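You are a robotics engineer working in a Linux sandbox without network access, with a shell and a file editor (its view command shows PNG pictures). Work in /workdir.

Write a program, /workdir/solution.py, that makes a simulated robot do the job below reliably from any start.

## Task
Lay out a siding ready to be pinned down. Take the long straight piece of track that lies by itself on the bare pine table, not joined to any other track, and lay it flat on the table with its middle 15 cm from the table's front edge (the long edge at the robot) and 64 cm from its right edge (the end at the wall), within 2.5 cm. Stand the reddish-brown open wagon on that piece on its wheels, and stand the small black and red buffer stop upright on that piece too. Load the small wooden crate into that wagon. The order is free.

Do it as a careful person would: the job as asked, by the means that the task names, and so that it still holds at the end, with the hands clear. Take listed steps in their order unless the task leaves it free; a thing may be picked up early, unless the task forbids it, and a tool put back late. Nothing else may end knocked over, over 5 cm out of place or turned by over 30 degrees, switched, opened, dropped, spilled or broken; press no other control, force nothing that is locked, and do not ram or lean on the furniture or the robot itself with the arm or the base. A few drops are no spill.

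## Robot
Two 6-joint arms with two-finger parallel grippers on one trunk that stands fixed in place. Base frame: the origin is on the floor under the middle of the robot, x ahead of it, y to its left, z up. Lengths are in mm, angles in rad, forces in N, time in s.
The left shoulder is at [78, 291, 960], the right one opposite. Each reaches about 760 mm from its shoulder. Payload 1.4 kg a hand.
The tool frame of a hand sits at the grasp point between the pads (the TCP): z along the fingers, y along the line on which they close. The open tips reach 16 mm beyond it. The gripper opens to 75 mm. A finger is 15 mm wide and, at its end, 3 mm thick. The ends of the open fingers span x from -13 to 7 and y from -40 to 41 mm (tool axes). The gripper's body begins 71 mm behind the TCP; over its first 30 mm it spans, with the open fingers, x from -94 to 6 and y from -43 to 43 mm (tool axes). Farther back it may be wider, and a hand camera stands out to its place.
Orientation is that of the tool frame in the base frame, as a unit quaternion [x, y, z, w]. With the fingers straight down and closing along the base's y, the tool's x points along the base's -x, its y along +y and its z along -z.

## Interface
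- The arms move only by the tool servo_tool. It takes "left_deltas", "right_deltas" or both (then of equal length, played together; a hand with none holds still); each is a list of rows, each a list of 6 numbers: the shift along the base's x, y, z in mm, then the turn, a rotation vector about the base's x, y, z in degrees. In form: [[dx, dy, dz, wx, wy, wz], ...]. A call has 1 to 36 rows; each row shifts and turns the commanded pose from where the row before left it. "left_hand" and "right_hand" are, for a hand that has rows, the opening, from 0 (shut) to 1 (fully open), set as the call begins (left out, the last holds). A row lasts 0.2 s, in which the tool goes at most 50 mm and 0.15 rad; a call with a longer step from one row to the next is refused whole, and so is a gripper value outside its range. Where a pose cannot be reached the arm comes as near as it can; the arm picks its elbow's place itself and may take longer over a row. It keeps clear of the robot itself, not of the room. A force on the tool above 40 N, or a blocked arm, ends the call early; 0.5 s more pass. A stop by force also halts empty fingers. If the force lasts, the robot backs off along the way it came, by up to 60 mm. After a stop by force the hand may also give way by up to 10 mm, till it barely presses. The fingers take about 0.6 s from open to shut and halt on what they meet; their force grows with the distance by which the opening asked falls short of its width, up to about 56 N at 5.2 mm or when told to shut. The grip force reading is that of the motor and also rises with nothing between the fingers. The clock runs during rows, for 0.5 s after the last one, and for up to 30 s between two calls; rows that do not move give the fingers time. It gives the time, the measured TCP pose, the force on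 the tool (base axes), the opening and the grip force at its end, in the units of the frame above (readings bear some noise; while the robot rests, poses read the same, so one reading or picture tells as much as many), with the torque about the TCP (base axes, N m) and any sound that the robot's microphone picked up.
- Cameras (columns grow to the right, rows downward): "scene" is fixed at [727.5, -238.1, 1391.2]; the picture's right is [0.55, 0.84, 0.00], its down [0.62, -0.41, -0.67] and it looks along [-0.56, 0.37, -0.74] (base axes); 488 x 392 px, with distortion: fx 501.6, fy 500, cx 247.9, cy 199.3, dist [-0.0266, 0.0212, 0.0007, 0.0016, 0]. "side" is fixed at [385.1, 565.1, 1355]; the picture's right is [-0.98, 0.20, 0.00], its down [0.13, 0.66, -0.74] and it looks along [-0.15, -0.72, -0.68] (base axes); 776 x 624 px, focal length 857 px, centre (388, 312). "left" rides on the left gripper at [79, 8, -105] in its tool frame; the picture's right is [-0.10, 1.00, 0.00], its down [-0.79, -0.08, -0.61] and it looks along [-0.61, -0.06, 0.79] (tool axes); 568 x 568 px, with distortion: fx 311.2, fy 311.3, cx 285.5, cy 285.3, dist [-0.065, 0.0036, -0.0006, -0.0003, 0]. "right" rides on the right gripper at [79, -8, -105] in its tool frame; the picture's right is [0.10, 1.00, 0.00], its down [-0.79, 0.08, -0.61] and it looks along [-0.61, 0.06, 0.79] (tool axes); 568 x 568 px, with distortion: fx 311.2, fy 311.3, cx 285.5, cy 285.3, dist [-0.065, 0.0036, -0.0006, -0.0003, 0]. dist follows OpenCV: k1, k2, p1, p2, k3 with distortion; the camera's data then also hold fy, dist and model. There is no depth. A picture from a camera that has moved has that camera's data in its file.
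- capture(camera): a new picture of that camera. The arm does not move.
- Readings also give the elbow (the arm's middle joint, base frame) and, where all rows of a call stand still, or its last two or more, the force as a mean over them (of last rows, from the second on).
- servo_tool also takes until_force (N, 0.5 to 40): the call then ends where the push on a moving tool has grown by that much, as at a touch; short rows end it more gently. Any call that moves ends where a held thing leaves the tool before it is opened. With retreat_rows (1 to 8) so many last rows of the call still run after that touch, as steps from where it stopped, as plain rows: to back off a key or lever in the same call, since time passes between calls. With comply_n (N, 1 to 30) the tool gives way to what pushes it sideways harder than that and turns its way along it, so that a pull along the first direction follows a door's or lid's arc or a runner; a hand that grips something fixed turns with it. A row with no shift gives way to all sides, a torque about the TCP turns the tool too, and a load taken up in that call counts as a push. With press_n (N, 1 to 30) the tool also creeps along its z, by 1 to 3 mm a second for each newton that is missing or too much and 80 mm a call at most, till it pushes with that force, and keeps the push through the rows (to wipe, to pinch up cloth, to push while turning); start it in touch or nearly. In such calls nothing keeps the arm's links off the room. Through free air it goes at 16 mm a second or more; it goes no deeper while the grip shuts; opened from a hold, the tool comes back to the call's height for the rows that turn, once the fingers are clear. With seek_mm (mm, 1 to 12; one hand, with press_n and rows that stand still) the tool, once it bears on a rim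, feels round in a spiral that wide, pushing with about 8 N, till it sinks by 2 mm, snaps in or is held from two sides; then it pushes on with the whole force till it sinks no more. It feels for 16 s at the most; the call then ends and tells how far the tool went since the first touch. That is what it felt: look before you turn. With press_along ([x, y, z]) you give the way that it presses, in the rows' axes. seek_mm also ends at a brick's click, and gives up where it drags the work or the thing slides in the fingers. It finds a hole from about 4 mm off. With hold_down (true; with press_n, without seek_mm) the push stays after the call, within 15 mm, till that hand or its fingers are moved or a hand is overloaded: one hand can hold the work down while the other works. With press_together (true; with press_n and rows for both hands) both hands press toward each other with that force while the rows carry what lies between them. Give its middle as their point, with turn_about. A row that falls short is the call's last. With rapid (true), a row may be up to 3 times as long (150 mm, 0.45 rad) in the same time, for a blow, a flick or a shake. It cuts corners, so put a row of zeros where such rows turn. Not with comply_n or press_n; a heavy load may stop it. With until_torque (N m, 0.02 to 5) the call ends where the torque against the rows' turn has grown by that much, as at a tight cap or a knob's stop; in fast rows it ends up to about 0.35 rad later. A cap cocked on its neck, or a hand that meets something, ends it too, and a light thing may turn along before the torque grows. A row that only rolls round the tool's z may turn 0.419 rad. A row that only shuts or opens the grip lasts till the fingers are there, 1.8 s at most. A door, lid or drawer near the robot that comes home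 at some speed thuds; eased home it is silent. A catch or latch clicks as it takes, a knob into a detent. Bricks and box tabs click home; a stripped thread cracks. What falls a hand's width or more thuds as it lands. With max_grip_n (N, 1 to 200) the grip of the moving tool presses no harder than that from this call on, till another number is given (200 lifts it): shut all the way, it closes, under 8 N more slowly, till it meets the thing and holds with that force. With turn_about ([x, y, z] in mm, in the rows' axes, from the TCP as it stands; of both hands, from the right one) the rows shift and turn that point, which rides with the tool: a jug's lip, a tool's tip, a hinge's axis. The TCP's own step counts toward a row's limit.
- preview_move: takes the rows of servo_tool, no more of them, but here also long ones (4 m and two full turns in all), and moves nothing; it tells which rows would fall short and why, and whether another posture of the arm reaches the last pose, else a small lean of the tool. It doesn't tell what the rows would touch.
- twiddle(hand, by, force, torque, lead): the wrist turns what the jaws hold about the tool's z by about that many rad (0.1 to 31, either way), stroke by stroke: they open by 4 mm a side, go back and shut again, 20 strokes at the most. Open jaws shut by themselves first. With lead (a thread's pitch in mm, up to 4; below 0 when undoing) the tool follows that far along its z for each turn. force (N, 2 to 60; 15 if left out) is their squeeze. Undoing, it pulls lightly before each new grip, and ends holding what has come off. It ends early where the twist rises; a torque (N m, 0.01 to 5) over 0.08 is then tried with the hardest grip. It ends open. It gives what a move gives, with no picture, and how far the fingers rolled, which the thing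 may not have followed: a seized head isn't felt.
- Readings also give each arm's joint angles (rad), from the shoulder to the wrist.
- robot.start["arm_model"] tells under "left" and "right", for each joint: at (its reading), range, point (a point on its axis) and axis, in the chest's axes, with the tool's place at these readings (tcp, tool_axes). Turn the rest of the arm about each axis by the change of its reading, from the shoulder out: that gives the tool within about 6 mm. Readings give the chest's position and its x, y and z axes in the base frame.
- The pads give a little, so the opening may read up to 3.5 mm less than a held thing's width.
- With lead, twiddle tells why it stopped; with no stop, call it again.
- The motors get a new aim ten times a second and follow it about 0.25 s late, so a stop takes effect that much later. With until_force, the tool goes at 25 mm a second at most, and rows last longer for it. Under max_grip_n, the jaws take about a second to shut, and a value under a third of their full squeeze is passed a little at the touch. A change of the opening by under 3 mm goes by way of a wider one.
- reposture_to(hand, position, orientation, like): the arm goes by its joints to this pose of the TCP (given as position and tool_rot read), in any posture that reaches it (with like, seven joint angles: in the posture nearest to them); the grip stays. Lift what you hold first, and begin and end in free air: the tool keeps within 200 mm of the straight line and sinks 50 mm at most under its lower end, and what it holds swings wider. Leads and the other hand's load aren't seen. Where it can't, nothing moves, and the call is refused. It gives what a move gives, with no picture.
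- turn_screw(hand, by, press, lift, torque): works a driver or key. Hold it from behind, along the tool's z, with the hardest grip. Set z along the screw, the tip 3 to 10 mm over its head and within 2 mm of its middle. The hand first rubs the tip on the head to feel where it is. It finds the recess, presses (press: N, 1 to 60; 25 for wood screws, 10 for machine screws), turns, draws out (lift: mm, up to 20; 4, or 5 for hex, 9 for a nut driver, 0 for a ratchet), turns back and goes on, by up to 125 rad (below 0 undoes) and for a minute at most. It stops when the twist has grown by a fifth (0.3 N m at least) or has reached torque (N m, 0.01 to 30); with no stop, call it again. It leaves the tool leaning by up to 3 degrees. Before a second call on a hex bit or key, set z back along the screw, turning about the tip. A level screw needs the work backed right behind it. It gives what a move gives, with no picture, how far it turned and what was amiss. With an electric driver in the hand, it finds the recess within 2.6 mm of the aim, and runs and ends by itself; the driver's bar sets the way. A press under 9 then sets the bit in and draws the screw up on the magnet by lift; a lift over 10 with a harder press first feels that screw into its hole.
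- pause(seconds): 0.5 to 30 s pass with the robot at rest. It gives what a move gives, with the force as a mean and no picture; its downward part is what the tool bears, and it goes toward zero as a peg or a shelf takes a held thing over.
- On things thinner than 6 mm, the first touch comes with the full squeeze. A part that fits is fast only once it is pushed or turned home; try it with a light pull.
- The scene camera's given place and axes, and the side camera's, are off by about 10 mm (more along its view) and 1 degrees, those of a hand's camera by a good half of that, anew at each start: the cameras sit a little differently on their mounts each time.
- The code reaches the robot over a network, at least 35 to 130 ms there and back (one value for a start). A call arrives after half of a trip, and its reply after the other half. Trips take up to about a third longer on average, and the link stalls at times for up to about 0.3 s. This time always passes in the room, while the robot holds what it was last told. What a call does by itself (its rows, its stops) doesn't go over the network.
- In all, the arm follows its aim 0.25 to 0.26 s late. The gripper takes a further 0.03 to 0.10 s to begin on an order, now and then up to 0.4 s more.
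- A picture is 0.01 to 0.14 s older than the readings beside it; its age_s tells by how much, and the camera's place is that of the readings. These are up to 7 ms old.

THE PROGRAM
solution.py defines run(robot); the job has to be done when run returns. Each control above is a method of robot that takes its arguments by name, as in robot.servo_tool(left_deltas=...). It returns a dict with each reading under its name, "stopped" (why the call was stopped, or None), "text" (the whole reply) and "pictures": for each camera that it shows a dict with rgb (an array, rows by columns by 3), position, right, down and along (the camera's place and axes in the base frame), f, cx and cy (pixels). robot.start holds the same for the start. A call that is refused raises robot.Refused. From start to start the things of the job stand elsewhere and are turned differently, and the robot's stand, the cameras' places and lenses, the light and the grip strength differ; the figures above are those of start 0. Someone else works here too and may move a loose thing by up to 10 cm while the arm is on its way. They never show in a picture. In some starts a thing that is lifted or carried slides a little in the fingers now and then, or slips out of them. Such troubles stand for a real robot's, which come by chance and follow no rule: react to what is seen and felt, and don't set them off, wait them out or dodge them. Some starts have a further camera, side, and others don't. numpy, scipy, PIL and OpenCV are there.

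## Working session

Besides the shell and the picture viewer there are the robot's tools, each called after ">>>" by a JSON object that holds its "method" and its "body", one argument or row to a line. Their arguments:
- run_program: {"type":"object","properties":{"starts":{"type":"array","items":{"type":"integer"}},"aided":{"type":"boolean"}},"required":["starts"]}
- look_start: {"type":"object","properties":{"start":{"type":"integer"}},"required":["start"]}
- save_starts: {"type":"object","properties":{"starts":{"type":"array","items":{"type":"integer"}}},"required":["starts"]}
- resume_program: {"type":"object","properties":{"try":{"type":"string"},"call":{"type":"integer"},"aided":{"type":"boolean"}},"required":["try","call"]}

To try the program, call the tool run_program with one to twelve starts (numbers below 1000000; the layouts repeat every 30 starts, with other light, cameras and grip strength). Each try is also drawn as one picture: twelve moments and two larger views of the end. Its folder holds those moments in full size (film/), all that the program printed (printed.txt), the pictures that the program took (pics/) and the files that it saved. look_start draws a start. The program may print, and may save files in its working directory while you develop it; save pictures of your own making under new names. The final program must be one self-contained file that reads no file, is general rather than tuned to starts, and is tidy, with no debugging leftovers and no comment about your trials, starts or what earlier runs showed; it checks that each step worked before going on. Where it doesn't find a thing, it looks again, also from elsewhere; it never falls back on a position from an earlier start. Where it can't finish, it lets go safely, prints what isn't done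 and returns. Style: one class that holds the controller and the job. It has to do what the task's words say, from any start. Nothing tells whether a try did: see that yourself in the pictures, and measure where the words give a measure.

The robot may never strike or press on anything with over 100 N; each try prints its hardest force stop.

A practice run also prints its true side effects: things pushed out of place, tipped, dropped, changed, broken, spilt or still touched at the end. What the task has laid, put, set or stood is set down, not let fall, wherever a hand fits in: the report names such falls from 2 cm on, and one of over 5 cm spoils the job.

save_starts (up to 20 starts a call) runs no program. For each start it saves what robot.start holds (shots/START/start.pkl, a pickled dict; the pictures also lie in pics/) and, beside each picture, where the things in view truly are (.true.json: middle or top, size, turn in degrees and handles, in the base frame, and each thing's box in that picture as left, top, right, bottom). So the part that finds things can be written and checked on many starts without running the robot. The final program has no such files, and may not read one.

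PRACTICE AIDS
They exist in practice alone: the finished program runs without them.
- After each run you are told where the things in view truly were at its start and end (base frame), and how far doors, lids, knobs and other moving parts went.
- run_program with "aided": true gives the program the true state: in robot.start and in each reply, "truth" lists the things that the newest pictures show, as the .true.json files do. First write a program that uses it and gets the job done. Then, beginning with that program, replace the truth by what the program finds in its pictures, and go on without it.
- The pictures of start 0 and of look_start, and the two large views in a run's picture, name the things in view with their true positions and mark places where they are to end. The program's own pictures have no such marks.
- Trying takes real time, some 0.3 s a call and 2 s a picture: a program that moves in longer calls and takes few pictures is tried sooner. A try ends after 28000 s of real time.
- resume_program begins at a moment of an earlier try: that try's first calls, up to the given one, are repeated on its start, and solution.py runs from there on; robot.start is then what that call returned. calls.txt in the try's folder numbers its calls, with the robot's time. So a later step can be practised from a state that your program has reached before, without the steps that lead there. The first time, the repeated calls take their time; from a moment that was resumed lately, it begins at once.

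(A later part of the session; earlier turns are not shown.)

View /workdir/m.png

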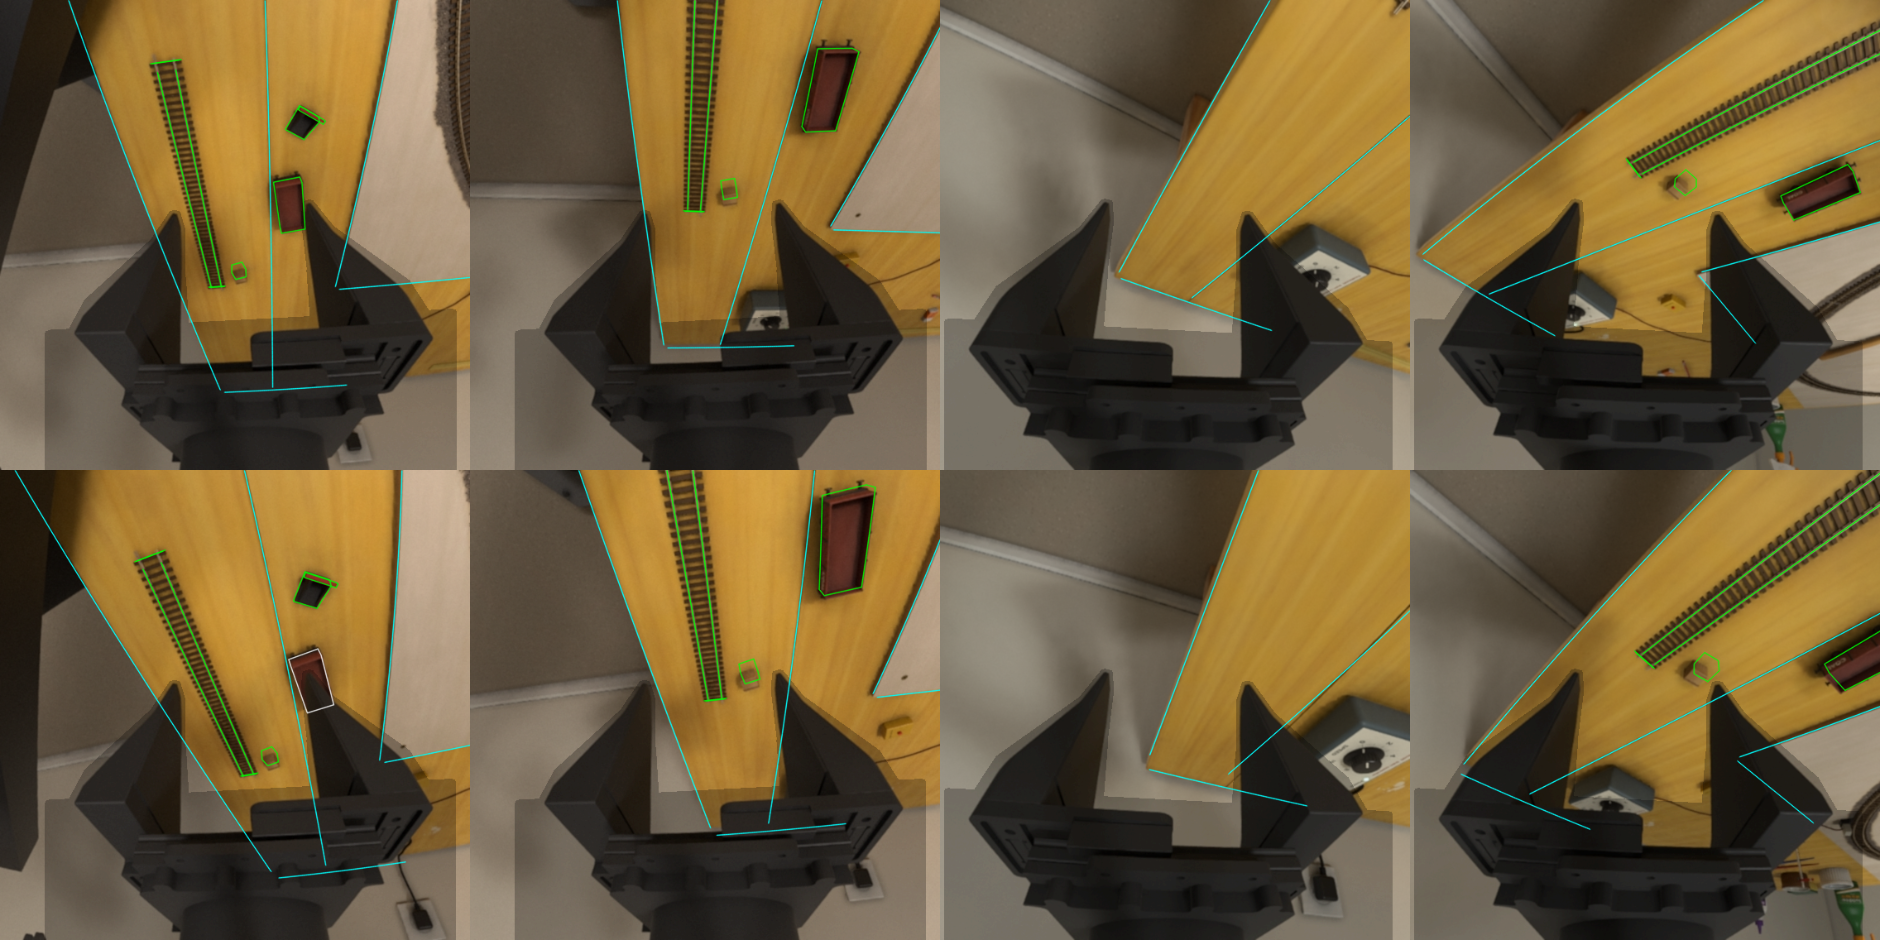

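```bash
cd /workdir; ls; ls dev runs; wc -l dev/sol.py; sed -n 1,330p dev/sol.py
```

```text
__pycache__
dev
m.png
m2.png
m_scene.png
pics
runs
shots
solution.py
start0
summ.py
dev:
base.py
cls.py
core0.py
dbg.py
e1.py
e2.py
e2c.py
e3.py
ed.py
fing.py
fr.py
kin.py
lc.py
loc.pkl
loc.py
loc2.py
mk.sh
mont.py
sol.py
t1.py
t10.py
t11.py
t2.py
t3.py
t4.py
t5.py
t6.py
t7.py
t8.py
t9.py
tv.py
util.py
views.pkl
zoom.py
zoom2.py

runs:
003_start0
004_start1
004_start12
004_start17
004_start2
004_start24
004_start26
004_start27
004_start5
005_start0
006_start0
007_start0
008_start0
009_start0
010_start0
010_start1
010_start2
010_start3
010_start4
010_start5
010_start6
010_start7
010_start8
010_start9
1199 dev/sol.py
"""Lay out a siding: track to its place, wagon and buffer stop on it, crate into the wagon.

Lengths are in mm, angles in degrees. Two frames are used throughout:
  table frame: x along the front edge to the right, y from that edge inward, z up from the top;
  hand frame: origin between the fingertips, x the way the camera looks, y along the closing
  line, z up the fingers.
The arms' readings are some degrees off, so each picture of a hand camera is first fitted to the
straight lines of the table. That tells where the hand truly is; the things are then measured in
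the same picture.
"""
import cv2
import numpy as np
from scipy.spatial.transform import Rotation

GOAL_FROM_FRONT, GOAL_FROM_RIGHT = 150.0, 640.0
TABLE_HEIGHT, TOP_THICKNESS, BOARD_HEIGHT = 750.0, 30.0, 10.0
RAIL_HEIGHT, HALF_GAUGE, BED_HEIGHT = 5.2, 8.75, 17.0
TRACK_END = 167.0
BED_SIZE = np.array([32.0, 13.0])
FULL_GAP, HOVER = 75.0, 55.0
PARKING = dict(left=(230, 430, 950, 20, 6), right=(230, -430, 950, -20, 6))
READING_ERROR = np.array([6.0, 6.0, 4.0, 3.0, 3.0, 3.0])
READING_DRIFT = np.array([4.0, 4.0, 3.0, 0.6, 0.6, 0.5])
JOINTS, LEAST_ELBOW = [0, 1, 3, 4, 5, 6], 26.0
JOINT_PLAY = np.array([0.1, 0.5, 0.3, 0.25, 0.25, 0.22])
HAND_IN_TOOL = np.array([[-1.0, 0, 0, -1], [0, 1, 0, 0], [0, 0, -1, 16], [0, 0, 0, 1]])
FINGER_TIP = np.array([[-5.7, -0.2, 0.2], [-6.1, 2.3, 0.2], [5.5, -0.15, -0.2], [5.5, 1.6, 0],
                       [-6, 7, 25.9], [-6.2, 0, 26.3], [26.2, 0.35, 22.3]])
FINGER_ROOT = np.array([[-6, 7, 26], [-6, 0, 26], [26, 0, 22], [-6.5, 25, 63], [-6.5, 25, 78],
                        [-6.5, 0, 78], [65, 0, 56]])
EDGE_CONTRAST = dict(red=0.08, grey=0.07, tan=0.07, dark=0.06, solid=0.06, seam=0.04, rail=0.03)
ON_TABLE = np.array([1.0, 1, 0, 0, 0, 1])


class Trouble(Exception):
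    """A step did not work."""


class Record:
    """Named values."""

    def __init__(self, **values):
        self.__dict__.update(values)


# ---------------------------------------------------------------- geometry

def turn(axis, degrees):
    """The 4x4 rotation about coordinate axis 0, 1 or 2."""
    i, j = (axis + 1) % 3, (axis + 2) % 3
    matrix = np.eye(4)
    matrix[i, i] = matrix[j, j] = np.cos(np.radians(degrees))
    matrix[j, i] = np.sin(np.radians(degrees))
    matrix[i, j] = -matrix[j, i]
    return matrix


def shift(x=0.0, y=0.0, z=0.0):
    matrix = np.eye(4)
    matrix[:3, 3] = x, y, z
    return matrix


def frame(pose):
    """The 4x4 frame of a pose (x, y, z, roll, pitch, yaw)."""
    return shift(*pose[:3]) @ turn(1, pose[4]) @ turn(0, pose[3]) @ turn(2, pose[5])


def pose_of(matrix):
    yaw, roll, pitch = Rotation.from_matrix(matrix[:3, :3]).as_euler("zxy", degrees=True)
    return np.r_[matrix[:3, 3], roll, pitch, yaw]


def hand_frame(x, y, z, heading=0.0, lean=0.0):
    """A hand with its tips at x, y, z that looks along the heading and leans back from it."""
    return shift(x, y, z) @ turn(2, heading) @ turn(1, -lean)


def carry(matrix, points):
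    return points @ np.swapaxes(matrix[..., :3, :3], -1, -2) + matrix[..., None, :3, 3]


def difference(a, b):
    """The shift and the rotation vector that lead from frames b to frames a."""
    spin = Rotation.from_matrix(a[..., :3, :3] @ np.swapaxes(b[..., :3, :3], -1, -2))
    return np.concatenate([a[..., :3, 3] - b[..., :3, 3], spin.as_rotvec(degrees=True)], -1)


def displaced(frames, by):
    """Frames shifted, and turned about their own origins, by such a difference."""
    frames = frames.copy()
    frames[..., :3, 3] += by[:3]
    frames[..., :3, :3] = cv2.Rodrigues(np.radians(by[3:]))[0] @ frames[..., :3, :3]
    return frames


def box(x0, x1, y0, y1, z0, z1):
    return np.array([[x, y, z] for x in (x0, x1) for y in (y0, y1) for z in (z0, z1)], float)


def wrap(angle, period=360.0):
    return (angle + period / 2) % period - period / 2


def ramp(value, zero, one):
    return np.clip((value - zero) / (one - zero), 0, 1)


def finger(points, gap, side):
    return (points + [0, gap / 2, 0]) * [1, side, 1]


def adjust(blocks, residuals, scale):
    """Robust Gauss-Newton in place. A block is (values, their prior means, their prior spreads)."""
    free = [(values, i, np.broadcast_to(mean, values.shape)[i], spread[i])
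            for values, mean, spread in blocks for i in np.flatnonzero(spread)]
    for _ in range(3):
        error, slopes = residuals(), []
        for values, i, _, spread in free:
            values[i] += 1e-3 * spread
            slopes.append((residuals() - error) / 1e-3)
            values[i] -= 1e-3 * spread
        slopes = np.array(slopes)
        weighted = slopes * 0.25 / (1 + (error / scale) ** 2)
        pull = [(values[i] - mean) / spread for values, i, mean, spread in free]
        steps = np.linalg.solve(weighted @ slopes.T + np.eye(len(free)), weighted @ error + pull)
        for (values, i, _, spread), step in zip(free, steps):
            values[i] -= step * spread


# ---------------------------------------------------------------- kinematics

def make_arm(start, name):
    model, chest = start["arm_model"][name], np.array(start["chest position"], float)
    axes = np.array(model["axis"])[JOINTS]
    axes /= np.linalg.norm(axes, axis=1)[:, None]
    points = np.array(model["point"])[JOINTS] + chest
    twists = np.zeros((6, 4, 4))
    twists[:, :3, :3] = np.cross(np.eye(3), axes[:, None])
    twists[:, :3, 3] = np.cross(points, axes)
    tool = shift(*(model["tcp"] + chest))
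    tool[:3, :3] = Rotation.from_matrix(np.array(model["tool_axes"]).T).as_matrix()
    picture = start["pictures"][name]
    camera = shift(*picture["position"])
    camera[:3, :3] = Rotation.from_matrix(
        np.array([picture[axis] for axis in ("right", "down", "along")]).T).as_matrix()
    limits = np.degrees(model["range"])[JOINTS] + [7, -7]
    limits[2, 0] = LEAST_ELBOW
    return Record(name=name, axes=axes, points=points, twists=twists, rest=tool @ HAND_IN_TOOL,
                  home=np.degrees(model["at"])[JOINTS], limits=limits,
                  mount=np.linalg.inv(read_hand(start, name)) @ camera, mount_error=np.zeros(6),
                  offset=np.zeros(6), slack=np.zeros(6), side=np.zeros(6), looked_from=None,
                  joints=None, reading=None, gap=FULL_GAP, load=None, parked=False)


def read_hand(reply, name):
    tool = shift(*reply[name + "_position"])
    tool[:3, :3] = Rotation.from_quat(reply[name + "_tool_rot"]).as_matrix()
    return tool @ HAND_IN_TOOL


def forward(arm, joints):
    """The hand's frames (base frame) for rows of joint angles, and the frames of the links."""
    angle = np.radians(joints - arm.home)[..., None, None]
    steps = np.eye(4) + np.sin(angle) * arm.twists + (1 - np.cos(angle)) * (arm.twists @ arm.twists)
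    for i in range(1, 6):
        steps[..., i, :, :] = steps[..., i - 1, :, :] @ steps[..., i, :, :]
    return steps[..., 5, :, :] @ arm.rest, steps


def inverse(arm, goals, seed, rounds=25, beyond=0):
    """Joint angles for a stack of hand frames (base frame), and by how much they miss them.

    The joints keep clear of their ends; where that hinders, the hand leans to keep its place.
    """
    low, high = (arm.limits + [-beyond, beyond]).T
    joints = np.clip(np.broadcast_to(seed, (len(goals), 6)), low, high)
    for _ in range(rounds):
        hands, links = forward(arm, joints)
        axes = np.einsum("njab,jb->nja", links[..., :3, :3], arm.axes)
        points = np.einsum("njab,jb->nja", links[..., :3, :3], arm.points) + links[..., :3, 3]
        weight = 3.5 * np.eye(3) - 3.0 * axes[:, 1, :, None] * axes[:, 1, None, :]
        error = difference(goals, hands)
        error[:, 3:] = (weight @ error[:, 3:, None])[..., 0]
        slopes = np.dstack([np.radians(np.cross(axes, hands[:, None, :3, 3] - points)), axes @ weight])
        normal, pull = slopes @ slopes.transpose(0, 2, 1) + 0.02 * np.eye(6), slopes @ error[..., None]
        for _ in range(3):
            step = np.linalg.solve(normal, pull)[..., 0]
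            allowed = np.clip(joints + step, low, high) - joints
            excess = np.abs(allowed - step)
            stiff = 1e6 * (excess >= np.maximum(excess.max(1, keepdims=True), 0.01))
            if not stiff.any():
                break
            normal, pull = normal + stiff[..., None] * np.eye(6), pull + (stiff * allowed)[..., None]
        joints = joints + allowed / np.maximum(1, np.abs(allowed).max(1) / 20)[:, None]
    return joints, np.linalg.norm(error, axis=1)


# ---------------------------------------------------------------- pictures

def project(view, points):
    """Pixels of points given in the camera's frame."""
    depth = np.maximum(points[..., 2], 1.0)
    x, y = points[..., 0] / depth, points[..., 1] / depth
    r2 = np.minimum(x * x + y * y, 3.0)
    k1, k2, p1, p2, k3 = view.dist
    gain, near = 1 + r2 * (k1 + r2 * (k2 + r2 * k3)), r2 < 3
    return np.stack([x * gain + near * (2 * p1 * x * y + p2 * (r2 + 2 * x * x)),
                     y * gain + near * (2 * p2 * x * y + p1 * (r2 + 2 * y * y))],
                    -1) * view.focal + view.centre


def sample(image, pixels, outside=0.0):
    """The image at a two-dimensional array of pixels."""
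    return cv2.remap(image, np.clip(pixels, -1e4, 1e4).astype(np.float32), None, cv2.INTER_LINEAR,
                     borderMode=cv2.BORDER_CONSTANT, borderValue=outside)


def fill(image, points, value=1):
    hull = cv2.convexHull(np.rint(np.clip(points, -5e3, 5e3) * 16).astype(np.int32))
    cv2.fillConvexPoly(image, hull, value, shift=4)


def grow(mask, radius):
    return cv2.dilate(mask, cv2.getStructuringElement(cv2.MORPH_ELLIPSE, (2 * radius + 1,) * 2))


def colour_maps(rgb):
    """Maps to find edges in and maps of colour classes, all relative to the pine in the picture."""
    smooth = cv2.GaussianBlur(rgb.astype(np.float32), (0, 0), 0.7) + 5
    red, grey = np.log(smooth[..., 0] / smooth[..., 1]), np.log(smooth[..., 2] / smooth[..., 1])
    pine = (grey < min(-0.55, np.percentile(grey, 5) + 0.4)) & (red > 0.05) & (smooth[..., 0] > 45)
    if pine.sum() < 500:
        raise Trouble("the table is not in the picture")
    red, grey = red - np.median(red[pine]), grey - np.median(grey[pine])
    light = smooth / np.median(smooth[..., 0][pine])
    tan, level = grey + 2.5 * red, light[..., 0]
    edges = dict(red=red, grey=grey, tan=tan, dark=-level, seam=-np.log(smooth[..., 1]),
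                 rail=np.ascontiguousarray(light[..., 2]),
                 solid=cv2.morphologyEx(-level, cv2.MORPH_CLOSE, np.ones((9, 9))))
    glare = np.clip(cv2.morphologyEx(cv2.blur(tan, (9, 9)), cv2.MORPH_OPEN, np.ones((71, 71))), -0.1, 0.2)
    stripes = 1 - level / cv2.morphologyEx(level, cv2.MORPH_CLOSE, np.ones((13, 13)))
    bare = ramp(np.maximum(tan, grey) - glare, 0.32, 0.12)
    classes = dict(red=ramp(tan, 0.9, 1.3) * ramp(red, 0.1, 0.25),
                   dark=ramp(grey, 0.3, 0.55) * ramp(level, 0.6, 0.4) * ramp(red, 0.2, 0.05),
                   tan=ramp(tan - glare, 0.1, 0.28) * ramp(tan, 1.3, 1.0) * ramp(red, -0.2, -0.1)
                   * ramp(level, 0.12, 0.2),
                   pine=bare, sleepers=np.maximum(1 - bare, ramp(stripes, 0.1, 0.3)))
    return edges, classes


def probe(view, to_camera, a, b, kind, radius, hidden):
    """Look for the edge a-b up to radius pixels beside its expected place.

    A step has its high side on the right of a-b, seen from the camera. Gives the points of a-b
    that were found, their pixels and the normals there, or None.
    """
    points = a + np.linspace(0, 1, 400)[:, None] * (b - a)
    seen = carry(to_camera, points)
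    pixels = project(view, seen)
    inside = (seen[:, 2] > 20) & (pixels > 4).all(1) & (pixels < view.size - 5).all(1)
    points, pixels = points[inside], pixels[inside]
    if len(points) < 3:
        return None
    along = np.gradient(pixels, axis=0)
    pace = np.linalg.norm(along, axis=1) + 1e-9
    length = np.cumsum(pace)
    if length[-1] < 2.5:
        return None
    inset = min(2, length[-1] / 3)
    stations = np.linspace(inset, length[-1] - inset, max(3, int(length[-1] / 3)))
    chosen = np.searchsorted(length, stations)
    points, pixels, along = points[chosen], pixels[chosen], (along / pace[:, None])[chosen]
    normal = along[:, ::-1] * [1, -1]
    offsets = np.arange(-radius - 3, radius + 3.01, 0.5)
    grid = pixels[:, None] + normal[:, None] * offsets[:, None]
    profile = sum(sample(view.edges[kind], grid + along[:, None] * k, np.nan) for k in (-1, 0, 1)) / 3
    if kind in ("seam", "rail"):
        response = profile[:, 6:-6] - (profile[:, :-12] + profile[:, 12:]) / 2
        strength = profile[:, 6:-6] - np.maximum(profile[:, :-12], profile[:, 12:])
    else:
        response = strength = profile[:, 4:-8] - profile[:, 8:-4]
    offsets, rows = offsets[6:-6], np.arange(len(points))
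    blind = np.isnan(response) | (sample(hidden, grid[:, 6:-6]) > 0)
    response, strength = np.where(blind, 0, response), np.where(blind, 0, strength)
    middle = np.zeros(len(rows))
    if radius > 3:
        ends, share = np.arange(0, len(offsets), 2), np.linspace(0, 1, len(rows))
        paths = np.rint(ends[:, None, None] * (1 - share) + ends[:, None] * share).astype(int)
        paths = paths.reshape(-1, len(rows))
        votes = cv2.blur(ramp(strength, 0, 3 * EDGE_CONTRAST[kind]).astype(np.float32), (3, 1))
        far = (offsets[paths[:, 0]] ** 2 + offsets[paths[:, -1]] ** 2) / radius ** 2
        middle = offsets[paths[(votes[rows, paths].sum(1) * (1 - 0.1 * far)).argmax()]]
    away = np.abs(offsets - middle[:, None]) / 3
    peak = np.clip((response * np.exp(-away ** 2 / 2) * (away <= 1)).argmax(1), 1, len(offsets) - 2)
    for _ in range(2):
        uphill = np.argmax([response[rows, peak + k] for k in (-1, 0, 1)], axis=0) - 1
        peak = np.clip(peak + uphill, 1, len(offsets) - 2)
    before, top, after = (response[rows, peak + k] for k in (-1, 0, 1))
    good = ((strength[rows, peak] > EDGE_CONTRAST[kind]) & (top >= np.maximum(before, after))
            & ~blind[rows, peak - 1] & ~blind[rows, peak + 1])
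    if good.sum() < max(2, 0.35 * (~blind[rows, peak]).sum()):
        return None
    found = offsets[peak] + 0.25 * (after - before) / np.maximum(2 * top - before - after, 1e-6)
    return points[good], (pixels + normal * found[:, None])[good], normal[good]


def outline(view, to_camera, corners):
    """The edges of a convex part that bound it in the picture, as pairs of corner numbers."""
    pixels = project(view, carry(to_camera, corners))
    hull = cv2.convexHull(pixels.astype(np.float32), returnPoints=False)[:, 0]
    return list(zip(hull, np.roll(hull, -1)))


# ---------------------------------------------------------------- the things

def make_body(name, lines=(), parts=(), **more):
    """Lines are (from, to, kind of edge); parts are (corners of a convex piece, its colour)."""
    lines = [(np.array(a, float), np.array(b, float), kind) for a, b, kind in lines]
    return Record(name=name, lines=lines, parts=parts, pose=np.zeros(6), held=False, known=False,
                  placed=False, **more)


def make_things():
    """Each has its origin under its middle. A grip is (x, tip height, heading, width, cost)."""
    rails = [((-160, y, RAIL_HEIGHT), (160, y, RAIL_HEIGHT), "rail") for y in (-HALF_GAUGE, HALF_GAUGE)]
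    ends = [((k * TRACK_END, k * 13, 1), (k * TRACK_END, -k * 13, 1), "solid") for k in (-1, 1)]
    track = make_body(
        "track", rails + ends, [(box(-TRACK_END, TRACK_END, -15, 15, 0, 2), "sleepers")], size=(172.5, 15, RAIL_HEIGHT),
        period=180, force=30,
```

```bash
cd /workdir; sed -n 330,760p dev/sol.py
```

```text
        period=180, force=30,
        grips=[(x, 0, heading, 30, abs(x) / 8) for x in (-25, 0, 25) for heading in (0, 180)])
    wagon = make_body(
        "wagon", (), [(box(-34.7, 34.7, -15.4, 15.4, 14.4, 27.1), "red")], size=(41, 16.5, 28),
        period=180, force=15,
        grips=[(x, 12, heading, 33, abs(x) / 5) for x in (-14, 0, 14) for heading in (0, 180)])
    stand = np.r_[box(-12.6, 13.9, -11.9, 11.9, 0, 3), [[-10.7, -10, 16], [-10.7, 10, 16]]]
    stop = make_body(
        "buffer stop", (), [(stand, "dark"), (box(-14, -10.7, -14.7, 14.7, 12.3, 16.4), "red")],
        size=(14, 15, 17), period=360, force=12,
        grips=[(-12.4, 8.5, heading, 30, 0) for heading in (0, 180)])
    crate = make_body(
        "crate", (), [(box(-8.8, 8.8, -8.8, 8.8, 0, 16.3), "tan")], size=(9, 9, 16), period=90, force=12,
        grips=[(0, 8.5, heading, 18, 0) for heading in (0, 90, 180, 270)])
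    return track, wagon, stop, crate


def footprint(thing):
    """Points all over the underside of a thing, in its own frame."""
    xs, ys = (np.linspace(-half, half, 2 + int(half / 4)) for half in thing.size[:2])
    return np.array([[x, y, 0] for x in xs for y in ys])


def finger_points(gap):
    """Points over the lower parts of the fingers, and the corners of camera and gripper."""
    points = [[x, y, z] for z, front, thick in ((0, 6, 2.5), (10, 15, 4.2), (22, 26, 6.5), (38, 45, 13))
              for x in np.linspace(-6, front, 2 + front // 10) for y in (0, thick * (x < 7))]
    return np.concatenate([finger(np.array(points), gap, side) for side in (-1, 1)]
                          + [box(-105, 93, -40, 40, 87, 87)])


def distance(points, thing, hollow=False):
    """How far points are from the box of a thing, below zero inside; the wagon may be hollow."""
    local = carry(np.linalg.inv(frame(thing.pose)), points)
    beyond = np.concatenate([np.abs(local[..., :2]), local[..., 2:]], -1) - thing.size
    apart = np.linalg.norm(np.maximum(beyond, 0), axis=-1) + np.minimum(beyond.max(-1), 0)
    if hollow and thing.name == "wagon":
        to_wall = (BED_SIZE - np.abs(local[..., :2])).min(-1)
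        apart = np.maximum(apart, np.minimum(to_wall, local[..., 2] - BED_HEIGHT))
    return apart


def relative(thing, other):
    """The pose of a thing in the frame of another."""
    return pose_of(np.linalg.inv(frame(other.pose)) @ frame(thing.pose))


class Siding:
    """The controller and the job."""

    def __init__(self, robot):
        self.robot = robot
        self.arms = self.left, self.right = [make_arm(robot.start, side) for side in ("left", "right")]
        self.things = self.track, self.wagon, self.stop, self.crate = make_things()
        self.table, self.goal = np.array([0.0, 0.0]), None
        self.front = make_body("front edge", [((-500, 0, 0), (900, 0, 0), "grey")])
        self.seam = make_body("plank seam", [((-500, 0, 0), (900, 0, 0), "seam")])
        self.board = make_body("board edge", [((-8, 0, 0), (-900, 0, 0), "grey")])
        self.board_end = make_body("board end", [((0, 300, 0), (0, 8, 0), "grey")])
        self.right_edge = make_body("right edge", [((0, 10, 0), (0, 400, 0), "grey")])
        self.marks = [self.front, self.seam, self.board, self.board_end, self.right_edge]
        self.read(robot.start)

    # ------------------------------------------------------------ where the hands are

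    def read(self, reply):
        for arm in self.arms:
            rough = np.degrees(reply[arm.name + "_joint angles"])[JOINTS]
            arm.reading = read_hand(reply, arm.name)
            arm.joints = inverse(arm, arm.reading[None], rough, 3, 20)[0][0]
            arm.gap = reply[arm.name + "_finger_gap"]

    def table_frame(self):
        """The table in the base frame, from its turn and the distance of its front edge."""
        return turn(2, self.table[0]) @ shift(0, self.table[1], TABLE_HEIGHT)

    def hand(self, arm, view=None):
        """The hand's true frame on the table, now or when a picture was taken."""
        state = view or arm
        return np.linalg.inv(self.table_frame()) @ displaced(state.reading, arm.offset + state.slack)

    def as_read(self, arm, hands):
        """What the readings would be for true frames of the hand."""
        return displaced(self.table_frame() @ hands, -arm.offset - arm.slack)

    def aim_view(self, view):
        view.from_hand = np.linalg.inv(view.arm.mount) @ frame(view.arm.mount_error)
        view.from_table = view.from_hand @ np.linalg.inv(self.hand(view.arm, view))
        view.eye = np.linalg.inv(view.from_table)[:3, 3]

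    @staticmethod
    def to_camera(view, body):
        return (view.from_hand if body.held else view.from_table) @ frame(body.pose)

    # ------------------------------------------------------------ fitting pictures

    def take(self, arm, picture=None):
        picture = picture or self.robot.capture(camera=arm.name)["pictures"][arm.name]
        edges, classes = colour_maps(picture["rgb"])
        view = Record(arm=arm, reading=arm.reading, slack=arm.slack.copy(), gap=arm.gap, edges=edges,
                      classes=classes, size=np.array(picture["rgb"].shape[1::-1]), seen=[],
                      focal=np.array([picture["f"], picture.get("fy", picture["f"])]),
                      centre=np.array([picture["cx"], picture["cy"]]),
                      dist=picture.get("dist", [0.0] * 5))
        self.mask_hand(view)
        return view

    def mask_hand(self, view):
        """Mark what the gripper and its load hide."""
        self.aim_view(view)
        mask = np.zeros(view.size[::-1], np.uint8)
        rim = project(view, carry(view.from_hand, np.array([[-8, -70, 78], [-8, 70, 78]])))
        fill(mask, np.r_[rim, rim + [0, 1000]])
        for side in (-1, 1):
            for piece in (FINGER_TIP, FINGER_ROOT):
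                fill(mask, project(view, carry(view.from_hand, finger(piece, view.gap, side))))
        view.gripper = grow(mask, 4)
        if view.arm.load:
            self.paint(view, mask, view.arm.load, 3)
        view.hidden = grow(mask, 4)

    def paint(self, view, mask, thing, margin):
        """Fill in the box of a thing, cut into slices since the lens bends long edges."""
        length, width, height = np.add(thing.size, margin)
        cuts = np.linspace(-length, length, 2 + int(length / 30))
        for x0, x1 in zip(cuts, cuts[1:]):
            corners = carry(self.to_camera(view, thing), box(x0, x1, -width, width, 0, height))
            if corners[:, 2].min() > 10:
                fill(mask, project(view, corners))

    def measure(self, view, bodies, radius):
        """The edges of these bodies in a picture, as (view, body, points, pixels, normals)."""
        self.aim_view(view)
        result = []
        for body in bodies:
            to_camera, edges = self.to_camera(view, body), list(body.lines)
            if body is self.front and view.eye[1] < 0:
                down = [0, 0, TOP_THICKNESS]
                edges = [(a - down, b - down, kind) for a, b, kind in edges if radius > 7]
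            if not body.lines:
                edges = [(corners[i], corners[j], kind) for corners, kind in body.parts
                         for i, j in outline(view, to_camera, corners)]
            hidden = np.zeros_like(view.hidden)
            if not body.held:
                hidden |= view.hidden
                for thing in self.things:
                    above = thing.size[2] + thing.pose[2] > body.pose[2] + 6
                    covers = body in self.marks or (body is self.track and above)
                    if thing.known and not thing.held and covers:
                        self.paint(view, hidden, thing, 4)
            found = [probe(view, to_camera, a, b, kind, radius,
                           view.gripper if body.held and body in self.things and kind != "red" else hidden)
                     for a, b, kind in edges]
            found = [edge for edge in found if edge and len(edge[0]) > 10 * (body in self.marks)]
            if found:
                result.append((view, body, *map(np.concatenate, zip(*found))))
        return result

    def fit(self, work, blocks, radii, edges=()):
        """Adjust the blocks till the bodies lie on their edges. Work is a list of (view, bodies).

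        The edges are sought anew within each radius; edges that are given are fitted first.
        """
        def residuals():
            for view, _ in work:
                self.aim_view(view)
            return np.concatenate([np.zeros(0)] + [
                ((project(view, carry(self.to_camera(view, body), points)) - pixels) * normals).sum(1)
                for view, body, points, pixels, normals in edges])

        if edges:
            adjust(blocks, residuals, 100)
        for radius in radii:
            edges = [edge for view, bodies in work for edge in self.measure(view, bodies, radius)]
            adjust(blocks, residuals, max(0.5, radius / 5))
        errors = np.split(np.abs(residuals()), np.cumsum([len(edge[2]) for edge in edges]))
        return [(edge[1], int((error < 1).sum())) for edge, error in zip(edges, errors)]

    def calibrate(self, arm, views):
        """Find how the camera sits on its mount from the fingertips in its pictures."""
        view, tips = views[0], []
        for side in (-1, 1):
            corners = finger(FINGER_TIP, view.gap, side)
            lines = [(corners[i], corners[j], "dark")
                     for i, j in outline(view, view.from_hand, corners) if min(i, j) < 4]
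            tips.append(make_body("finger", lines))
            tips[-1].held = True
        a, b = (np.array([line[k] for tip in tips for line in tip.lines]) for k in (0, 1))
        points = np.concatenate([a + share * (b - a) for share in np.linspace(0.05, 0.95, 8)])
        along = np.tile(project(view, carry(view.from_hand, b))
                        - project(view, carry(view.from_hand, a)), (8, 1))
        normal = along[:, ::-1] * [2, -2] / np.linalg.norm(along, axis=1)[:, None]
        shifts = np.mgrid[-13:14, -13:14, -13:14].reshape(3, -1).T
        pixels = project(view, carry(view.from_hand, points + shifts[:, None]))
        dark = sum(np.clip(each.edges["dark"], -0.6, 0) for each in views) / len(views)
        contrast = np.clip(sample(dark, pixels - normal) - sample(dark, pixels + normal), -0.1, 0.25)
        best = shifts[(contrast.mean(1) - 2e-5 * (shifts ** 2).sum(1)).argmax()]
        arm.mount_error[:] = np.r_[best, 0, 0, 0]
        self.fit([(each, tips) for each in views],
                 [(arm.mount_error, 0, np.array([4, 4, 4, 0.5, 0.5, 0.5]))], (3, 2, 2))
        for each in views:
            self.mask_hand(each)

    # ------------------------------------------------------------ finding things

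    def top_view(self, view, image, xs, ys, z=0.0):
        """A map of a picture on a level grid of the table, and where the camera sees that grid."""
        points = np.dstack([*np.meshgrid(xs, ys), np.full((len(ys), len(xs)), z)])
        pixels = project(view, carry(view.from_table, points))
        return sample(image, pixels), sample(view.hidden, pixels, 1) == 0

    def evidence(self, view, thing, xs, ys):
        """For each part of a thing, how much the table looks like it there (-1 to 1, 0 unseen)."""
        maps = []
        for _, kind in thing.parts:
            image, valid = self.top_view(view, view.classes[kind], xs, ys)
            grid = np.dstack([*np.meshgrid(xs, ys), np.zeros(image.shape)])
            if kind == "sleepers":
                image = np.minimum(1.3 * cv2.blur(image, (5, 1)), 1)
            if kind in ("tan", "sleepers"):
                valid &= self.bare(grid, 3)
            if kind == "tan" and self.track.known and not self.track.held:
                image = np.where(distance(grid, self.track) < 3, np.minimum(image, 0.5), image)
            maps.append(((2 * image - 1) * valid).astype(np.float32))
        return maps, valid

    def bare(self, points, margin):
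        """Whether points are over the bare table, at least margin from its edge and the board."""
        x, y = points[..., 0], points[..., 1]
        return (y > margin) & ((y < self.board.pose[1] - margin) | (x > self.board.pose[0] + margin))

    def match(self, view, thing, pose, reach, turns):
        """The best place of a thing within reach of a pose, how sure it is and how much shows."""
        grain = 2.0 if thing is self.track else 1.0
        eye, shapes = view.eye, []
        for angle in turns:
            parts = [carry(frame(pose + [0, 0, 0, 0, 0, angle]), part) for part, _ in thing.parts]
            shapes.append([eye[:2] + (p[:, :2] - eye[:2]) * eye[2] / (eye[2] - p[:, 2:]) for p in parts])
        corners = np.concatenate([part for shape in shapes for part in shape])
        low, room = corners.min(0) - 6 * grain, int(reach / grain)
        size = np.ceil((corners.max(0) - low) / grain).astype(int) + 7
        xs, ys = (low[i] + grain * np.arange(-room, size[i] + room) for i in (0, 1))
        maps, valid = self.evidence(view, thing, xs, ys)
        away = (np.mgrid[-room:room + 1, -room:room + 1] ** 2).sum(0) * grain / max(room, 1) / reach
        best = None
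        for angle, shape in zip(turns, shapes):
            labels = np.zeros(size[::-1], np.uint8)
            for number, part in enumerate(shape):
                fill(labels, (part - low) / grain, number + 1)
            masks = [labels == number + 1 for number in range(len(shape))]
            ring = (grow(labels, 4) > 0) & (labels == 0)
            score = sum(cv2.matchTemplate(
                image, (mask / max(mask.sum(), 1) - 0.5 * ring / ring.sum()).astype(np.float32),
                cv2.TM_CCORR) for image, mask in zip(maps, masks)) - 0.02 * away - 1e-5 * abs(angle)
            if best is None or score.max() > best[0]:
                best = score.max(), angle, np.unravel_index(score.argmax(), score.shape), masks, ring
        _, angle, (row, column), masks, ring = best
        window = np.s_[row:row + size[1], column:column + size[0]]
        valid = valid[window]
        shown = min((mask & valid).sum() / max(mask.sum(), 1) for mask in masks)
        inside = min(image[window][mask].sum() / max((mask & valid).sum(), 1)
                     for image, mask in zip(maps, masks))
        around = max(image[window][ring].sum() / max((ring & valid).sum(), 1) for image in maps)
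        step = np.array([column - room, row - room]) * grain * (1 - (pose[2] + thing.size[2] / 2) / eye[2])
        return Record(pose=pose + [*step, 0, 0, 0, angle], sure=(inside - around) / 2, shown=shown)

    def hunt(self, view, thing):
        """The best match of a thing anywhere on the bare table within the arms' reach."""
        xs, ys = np.arange(-200, self.board.pose[0] + 200, 3.0), np.arange(0, self.board.pose[1] + 30, 3.0)
        maps, _ = self.evidence(view, thing, xs, ys)
        width = {"track": 9, "wagon": 9}.get(thing.name, 5)
        score = cv2.blur(maps[0], (width, width)) - 0.5 * cv2.blur(maps[0], (3 * width, 3 * width))
        if thing is self.stop:
            score = np.minimum(score + 0.5, cv2.dilate(maps[1], np.ones((11, 11)))) - 0.5
        if thing is self.track:
            score = cv2.blur(score, (61, 7))
        hits = []
        for _ in range(4):
            row, column = np.unravel_index(score.argmax(), score.shape)
            if score[row, column] < -0.1:
                break
            cv2.circle(score, (int(column), int(row)), 12, -1.0, -1)
            spot = np.array([xs[column], ys[row]])
            spot += (view.eye[:2] - spot) * thing.size[2] / 2 / view.eye[2]
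            pose = np.r_[spot, 0, 0, 0, 0]
            if thing is self.track:
                hit = self.match(view, thing, pose, 130, np.arange(-45, 46, 3))
            else:
                hit = self.match(view, thing, pose, 20, np.arange(0, thing.period, 15))
            hits.append(self.follow(view, thing, hit.pose))
            if hits[-1].sure > 0.7:
                break
        hits = [hit for hit in hits if hit.shown > 0.55 and self.bare(hit.pose, 5)]
        return max(hits, key=lambda hit: hit.sure, default=None)

    def follow(self, view, thing, pose):
        """The match of a thing near a pose, at the height of what bears it there."""
        pose = pose.copy()
        if thing is self.track:
            return self.match(view, thing, pose, 24, np.arange(-3, 3.1, 0.75))
        on_track = self.track.known and not self.track.held and distance(pose[None, :3], self.track)[0] < 1
        if not self.loaded(thing, pose):
            pose[2] = RAIL_HEIGHT * on_track
        return self.match(view, thing, pose, 14, np.arange(-12, 13, 6 if thing is self.crate else 3))

    def loaded(self, thing, pose):
        return (thing is self.crate and self.wagon.known and not self.wagon.held
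                and pose[2] > BED_HEIGHT - 5 and distance(pose[None, :3], self.wagon)[0] < 0)

    def spot(self, view, thing):
        """Look for a thing in a picture, first where it was. Tells whether it was seen."""
        near = self.follow(view, thing, thing.pose) if thing.known else None
        hit = near if near and near.sure > 0.45 and near.shown > 0.3 else None
        if thing is self.crate and not hit and self.wagon in view.seen:
            bed = self.match(view, thing, self.wagon.pose + [0, 0, BED_HEIGHT, 0, 0, 0], 28, [0, 22, 45, 68])
            hit = bed if bed.sure > 0.45 and bed.shown > 0.5 and self.loaded(thing, bed.pose) else None
        if not hit or hit.sure < 0.6:
            far = self.hunt(view, thing)
            if far and far.sure > (hit.sure + 0.15 if hit else 0.6 if thing.known else 0.5):
                hit = far
        if hit:
            thing.pose[:], thing.known = hit.pose, True
        elif near and near.shown > 0.75:
            thing.known = False
        return bool(hit)

    def look(self, arm):
        """Take a picture; update where the hand, its load and all things in view are."""
        view = self.take(arm)
        same = 0 if arm.looked_from is None else np.exp(-np.abs(arm.joints - arm.looked_from).max() / 20)
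        blocks = [(view.slack, same * arm.slack, READING_DRIFT * (1 - 0.75 * same)),
                  (arm.offset, arm.offset.copy(), READING_DRIFT * 0.4 * (1 - same))]
        marks = [mark for mark in self.marks if mark.known]
        if arm.load:
            slide = (arm.load.pose, arm.load.grasped, np.array([4, 0.7, 3, 1, 5, 1.0]))
            self.fit([(view, [arm.load])], [slide], (14, 6, 3, 3))
            self.mask_hand(view)
        self.fit([(view, marks)], blocks, (36 - 20 * same, 10, 4))
        for thing in self.things:
            if not thing.held and self.spot(view, thing):
                view.seen.append(thing)
        sharp = [thing for thing in view.seen if not self.loaded(thing, thing.pose)]
        blocks += [(thing.pose, thing.pose.copy(), ON_TABLE * [6, 3, 0, 0, 0, 1 if thing is self.track else 6])
                   for thing in sharp]
        view.support = self.fit([(view, marks + sharp)], blocks, (5, 3, 3))
        arm.slack, arm.looked_from = view.slack.copy(), arm.joints
        return view

    # ------------------------------------------------------------ finding the table

    def front_edge_in(self, view):
        """The line behind which the pine begins, as (strength, turn, distance) in the base frame."""
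        self.table[:] = 0
        self.aim_view(view)
        xs, ys = np.arange(0, 900, 4.0), np.arange(-600, 600, 4.0)
        pine, valid = self.top_view(view, view.classes["pine"], xs, ys)
        pine = cv2.GaussianBlur(pine, (0, 0), 1.5)
        valid = grow((~valid).astype(np.uint8), 5) == 0
        points = np.dstack(np.meshgrid(xs, ys))[valid]
        slope = np.dstack(np.gradient(pine)[::-1])[valid]
        lines = []
        for angle in np.arange(-170, -9, 1.0):
            normal = turn(2, angle)[:2, 1]
            bins = ((points @ normal + 1200) / 4).astype(int)
            rise = np.convolve(np.bincount(bins, slope @ normal, 600), [1, 2, 1], "same")
            score = rise - 0.03 * np.cumsum(np.bincount(bins, pine[valid] > 0.8, 600))
            lines.append((score.max(), angle, score.argmax() * 4 - 1198))
        return max(lines)

    def strongest(self, views, kind, axis, xs, ys, sign=1, z=0.0):
        """Where along one table axis the pictures show the clearest straight edge across it."""
        votes = 0
        for view in views:
            image, valid = self.top_view(view, view.edges[kind], xs, ys, z)
            valid = grow((~valid).astype(np.uint8), 4) == 0
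            before, after = np.roll(image, 3, 1 - axis), np.roll(image, -3, 1 - axis)
            step = image - np.maximum(before, after) if kind == "seam" else sign * (after - before)
            votes = votes + (ramp(step, EDGE_CONTRAST[kind], 4 * EDGE_CONTRAST[kind]) * valid).sum(axis)
        votes = np.convolve(votes[4:-4], np.hanning(9) / 4, "same")
        return (xs, ys)[axis][4 + votes.argmax()], votes.max()

    def fit_table(self, views, radii, things=(), edges=()):
        """Fit the table's lines and the errors of the readings to all these pictures at once."""
        marks = [mark for mark in self.marks if mark.known]
        blocks = [(self.table, self.table.copy(), np.array([3.0, 30.0]))]
        blocks += [(arm.offset, 0, READING_ERROR) for arm in self.arms]
        blocks += [(view.slack, 0, 0.7 * READING_DRIFT) for view in views]
        for mark in marks[1:]:
            across = 0 if mark in (self.board_end, self.right_edge) else 1
            blocks.append((mark.pose, mark.pose.copy(), 30 * np.eye(6)[across]))
        blocks += [(thing.pose, thing.pose.copy(), 8 * ON_TABLE) for thing in things]
        support = self.fit([(view, marks + [thing for thing in things if thing.known])
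                            for view in views], blocks, radii, edges)
        if self.board_end.known:
            self.board.pose[0], self.board_end.pose[1] = self.board_end.pose[0], self.board.pose[1]
        return {mark.name: sum(count for body, count in support if body is mark) for mark in marks}

    def chart(self, views):
        """Find the lines of the table one after the other; each sharpens the search for the next."""
        for body in (*self.marks, *self.things):
            body.known = body is self.front
        lines, edges = [self.front_edge_in(view) for view in views], []
        for view, (strength, *line) in zip(views, lines):
            self.table[:] = line
            if strength > 0.2 * max(lines)[0] and abs(line[0] - max(lines)[1]) < 20:
                edges += self.measure(view, [self.front], 15)
        self.table[:] = max(lines)[1:]
        self.fit_table(views, (20, 8), edges=edges)
        near = np.arange(-100, 400, 2.0)
        y, _ = self.strongest(views, "grey", 1, near, np.arange(190, 420, 3.0), 1, BOARD_HEIGHT)
        self.board.pose[:3], self.board.known = (400, y, BOARD_HEIGHT), True
        self.fit_table(views, (35, 12, 5))
        y, votes = self.strongest(views, "seam", 1, near, np.arange(115, self.board.pose[1] - 25, 1.0))
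        self.seam.pose[1], self.seam.known = y, votes > 25
        self.fit_table(views, (15, 5, 3))
        behind = np.arange(10, 150, 2.0) + self.board.pose[1]
        x, votes = self.strongest(views, "grey", 0, np.arange(200, 700, 3.0), behind, -1, BOARD_HEIGHT)
        self.board_end.pose[:3], self.board_end.known = (x, self.board.pose[1], BOARD_HEIGHT), votes > 15
        x, votes = self.strongest(views, "grey", 0, np.arange(700, 1300, 4.0), np.arange(10, 400, 3.0))
        self.right_edge.pose[0], self.right_edge.known = x, votes > 15
        self.fit_table(views, (12, 4))
        for view in views:
            view.seen = [thing for thing in self.things if self.spot(view, thing)]
        support = self.fit_table(views, (12, 8, 4, 3), [self.track, self.wagon, self.stop])
        return min(support.get(mark.name, 0) for mark in (self.front, self.board, self.right_edge)) > 25

    def survey(self):
        """Look the table over with both hands, chart it and find the things."""
        if not self.table.any():
            first = [self.take(arm, self.robot.start["pictures"][arm.name]) for arm in self.arms]
            self.table[:] = max(self.front_edge_in(view) for view in first)[1:]
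```

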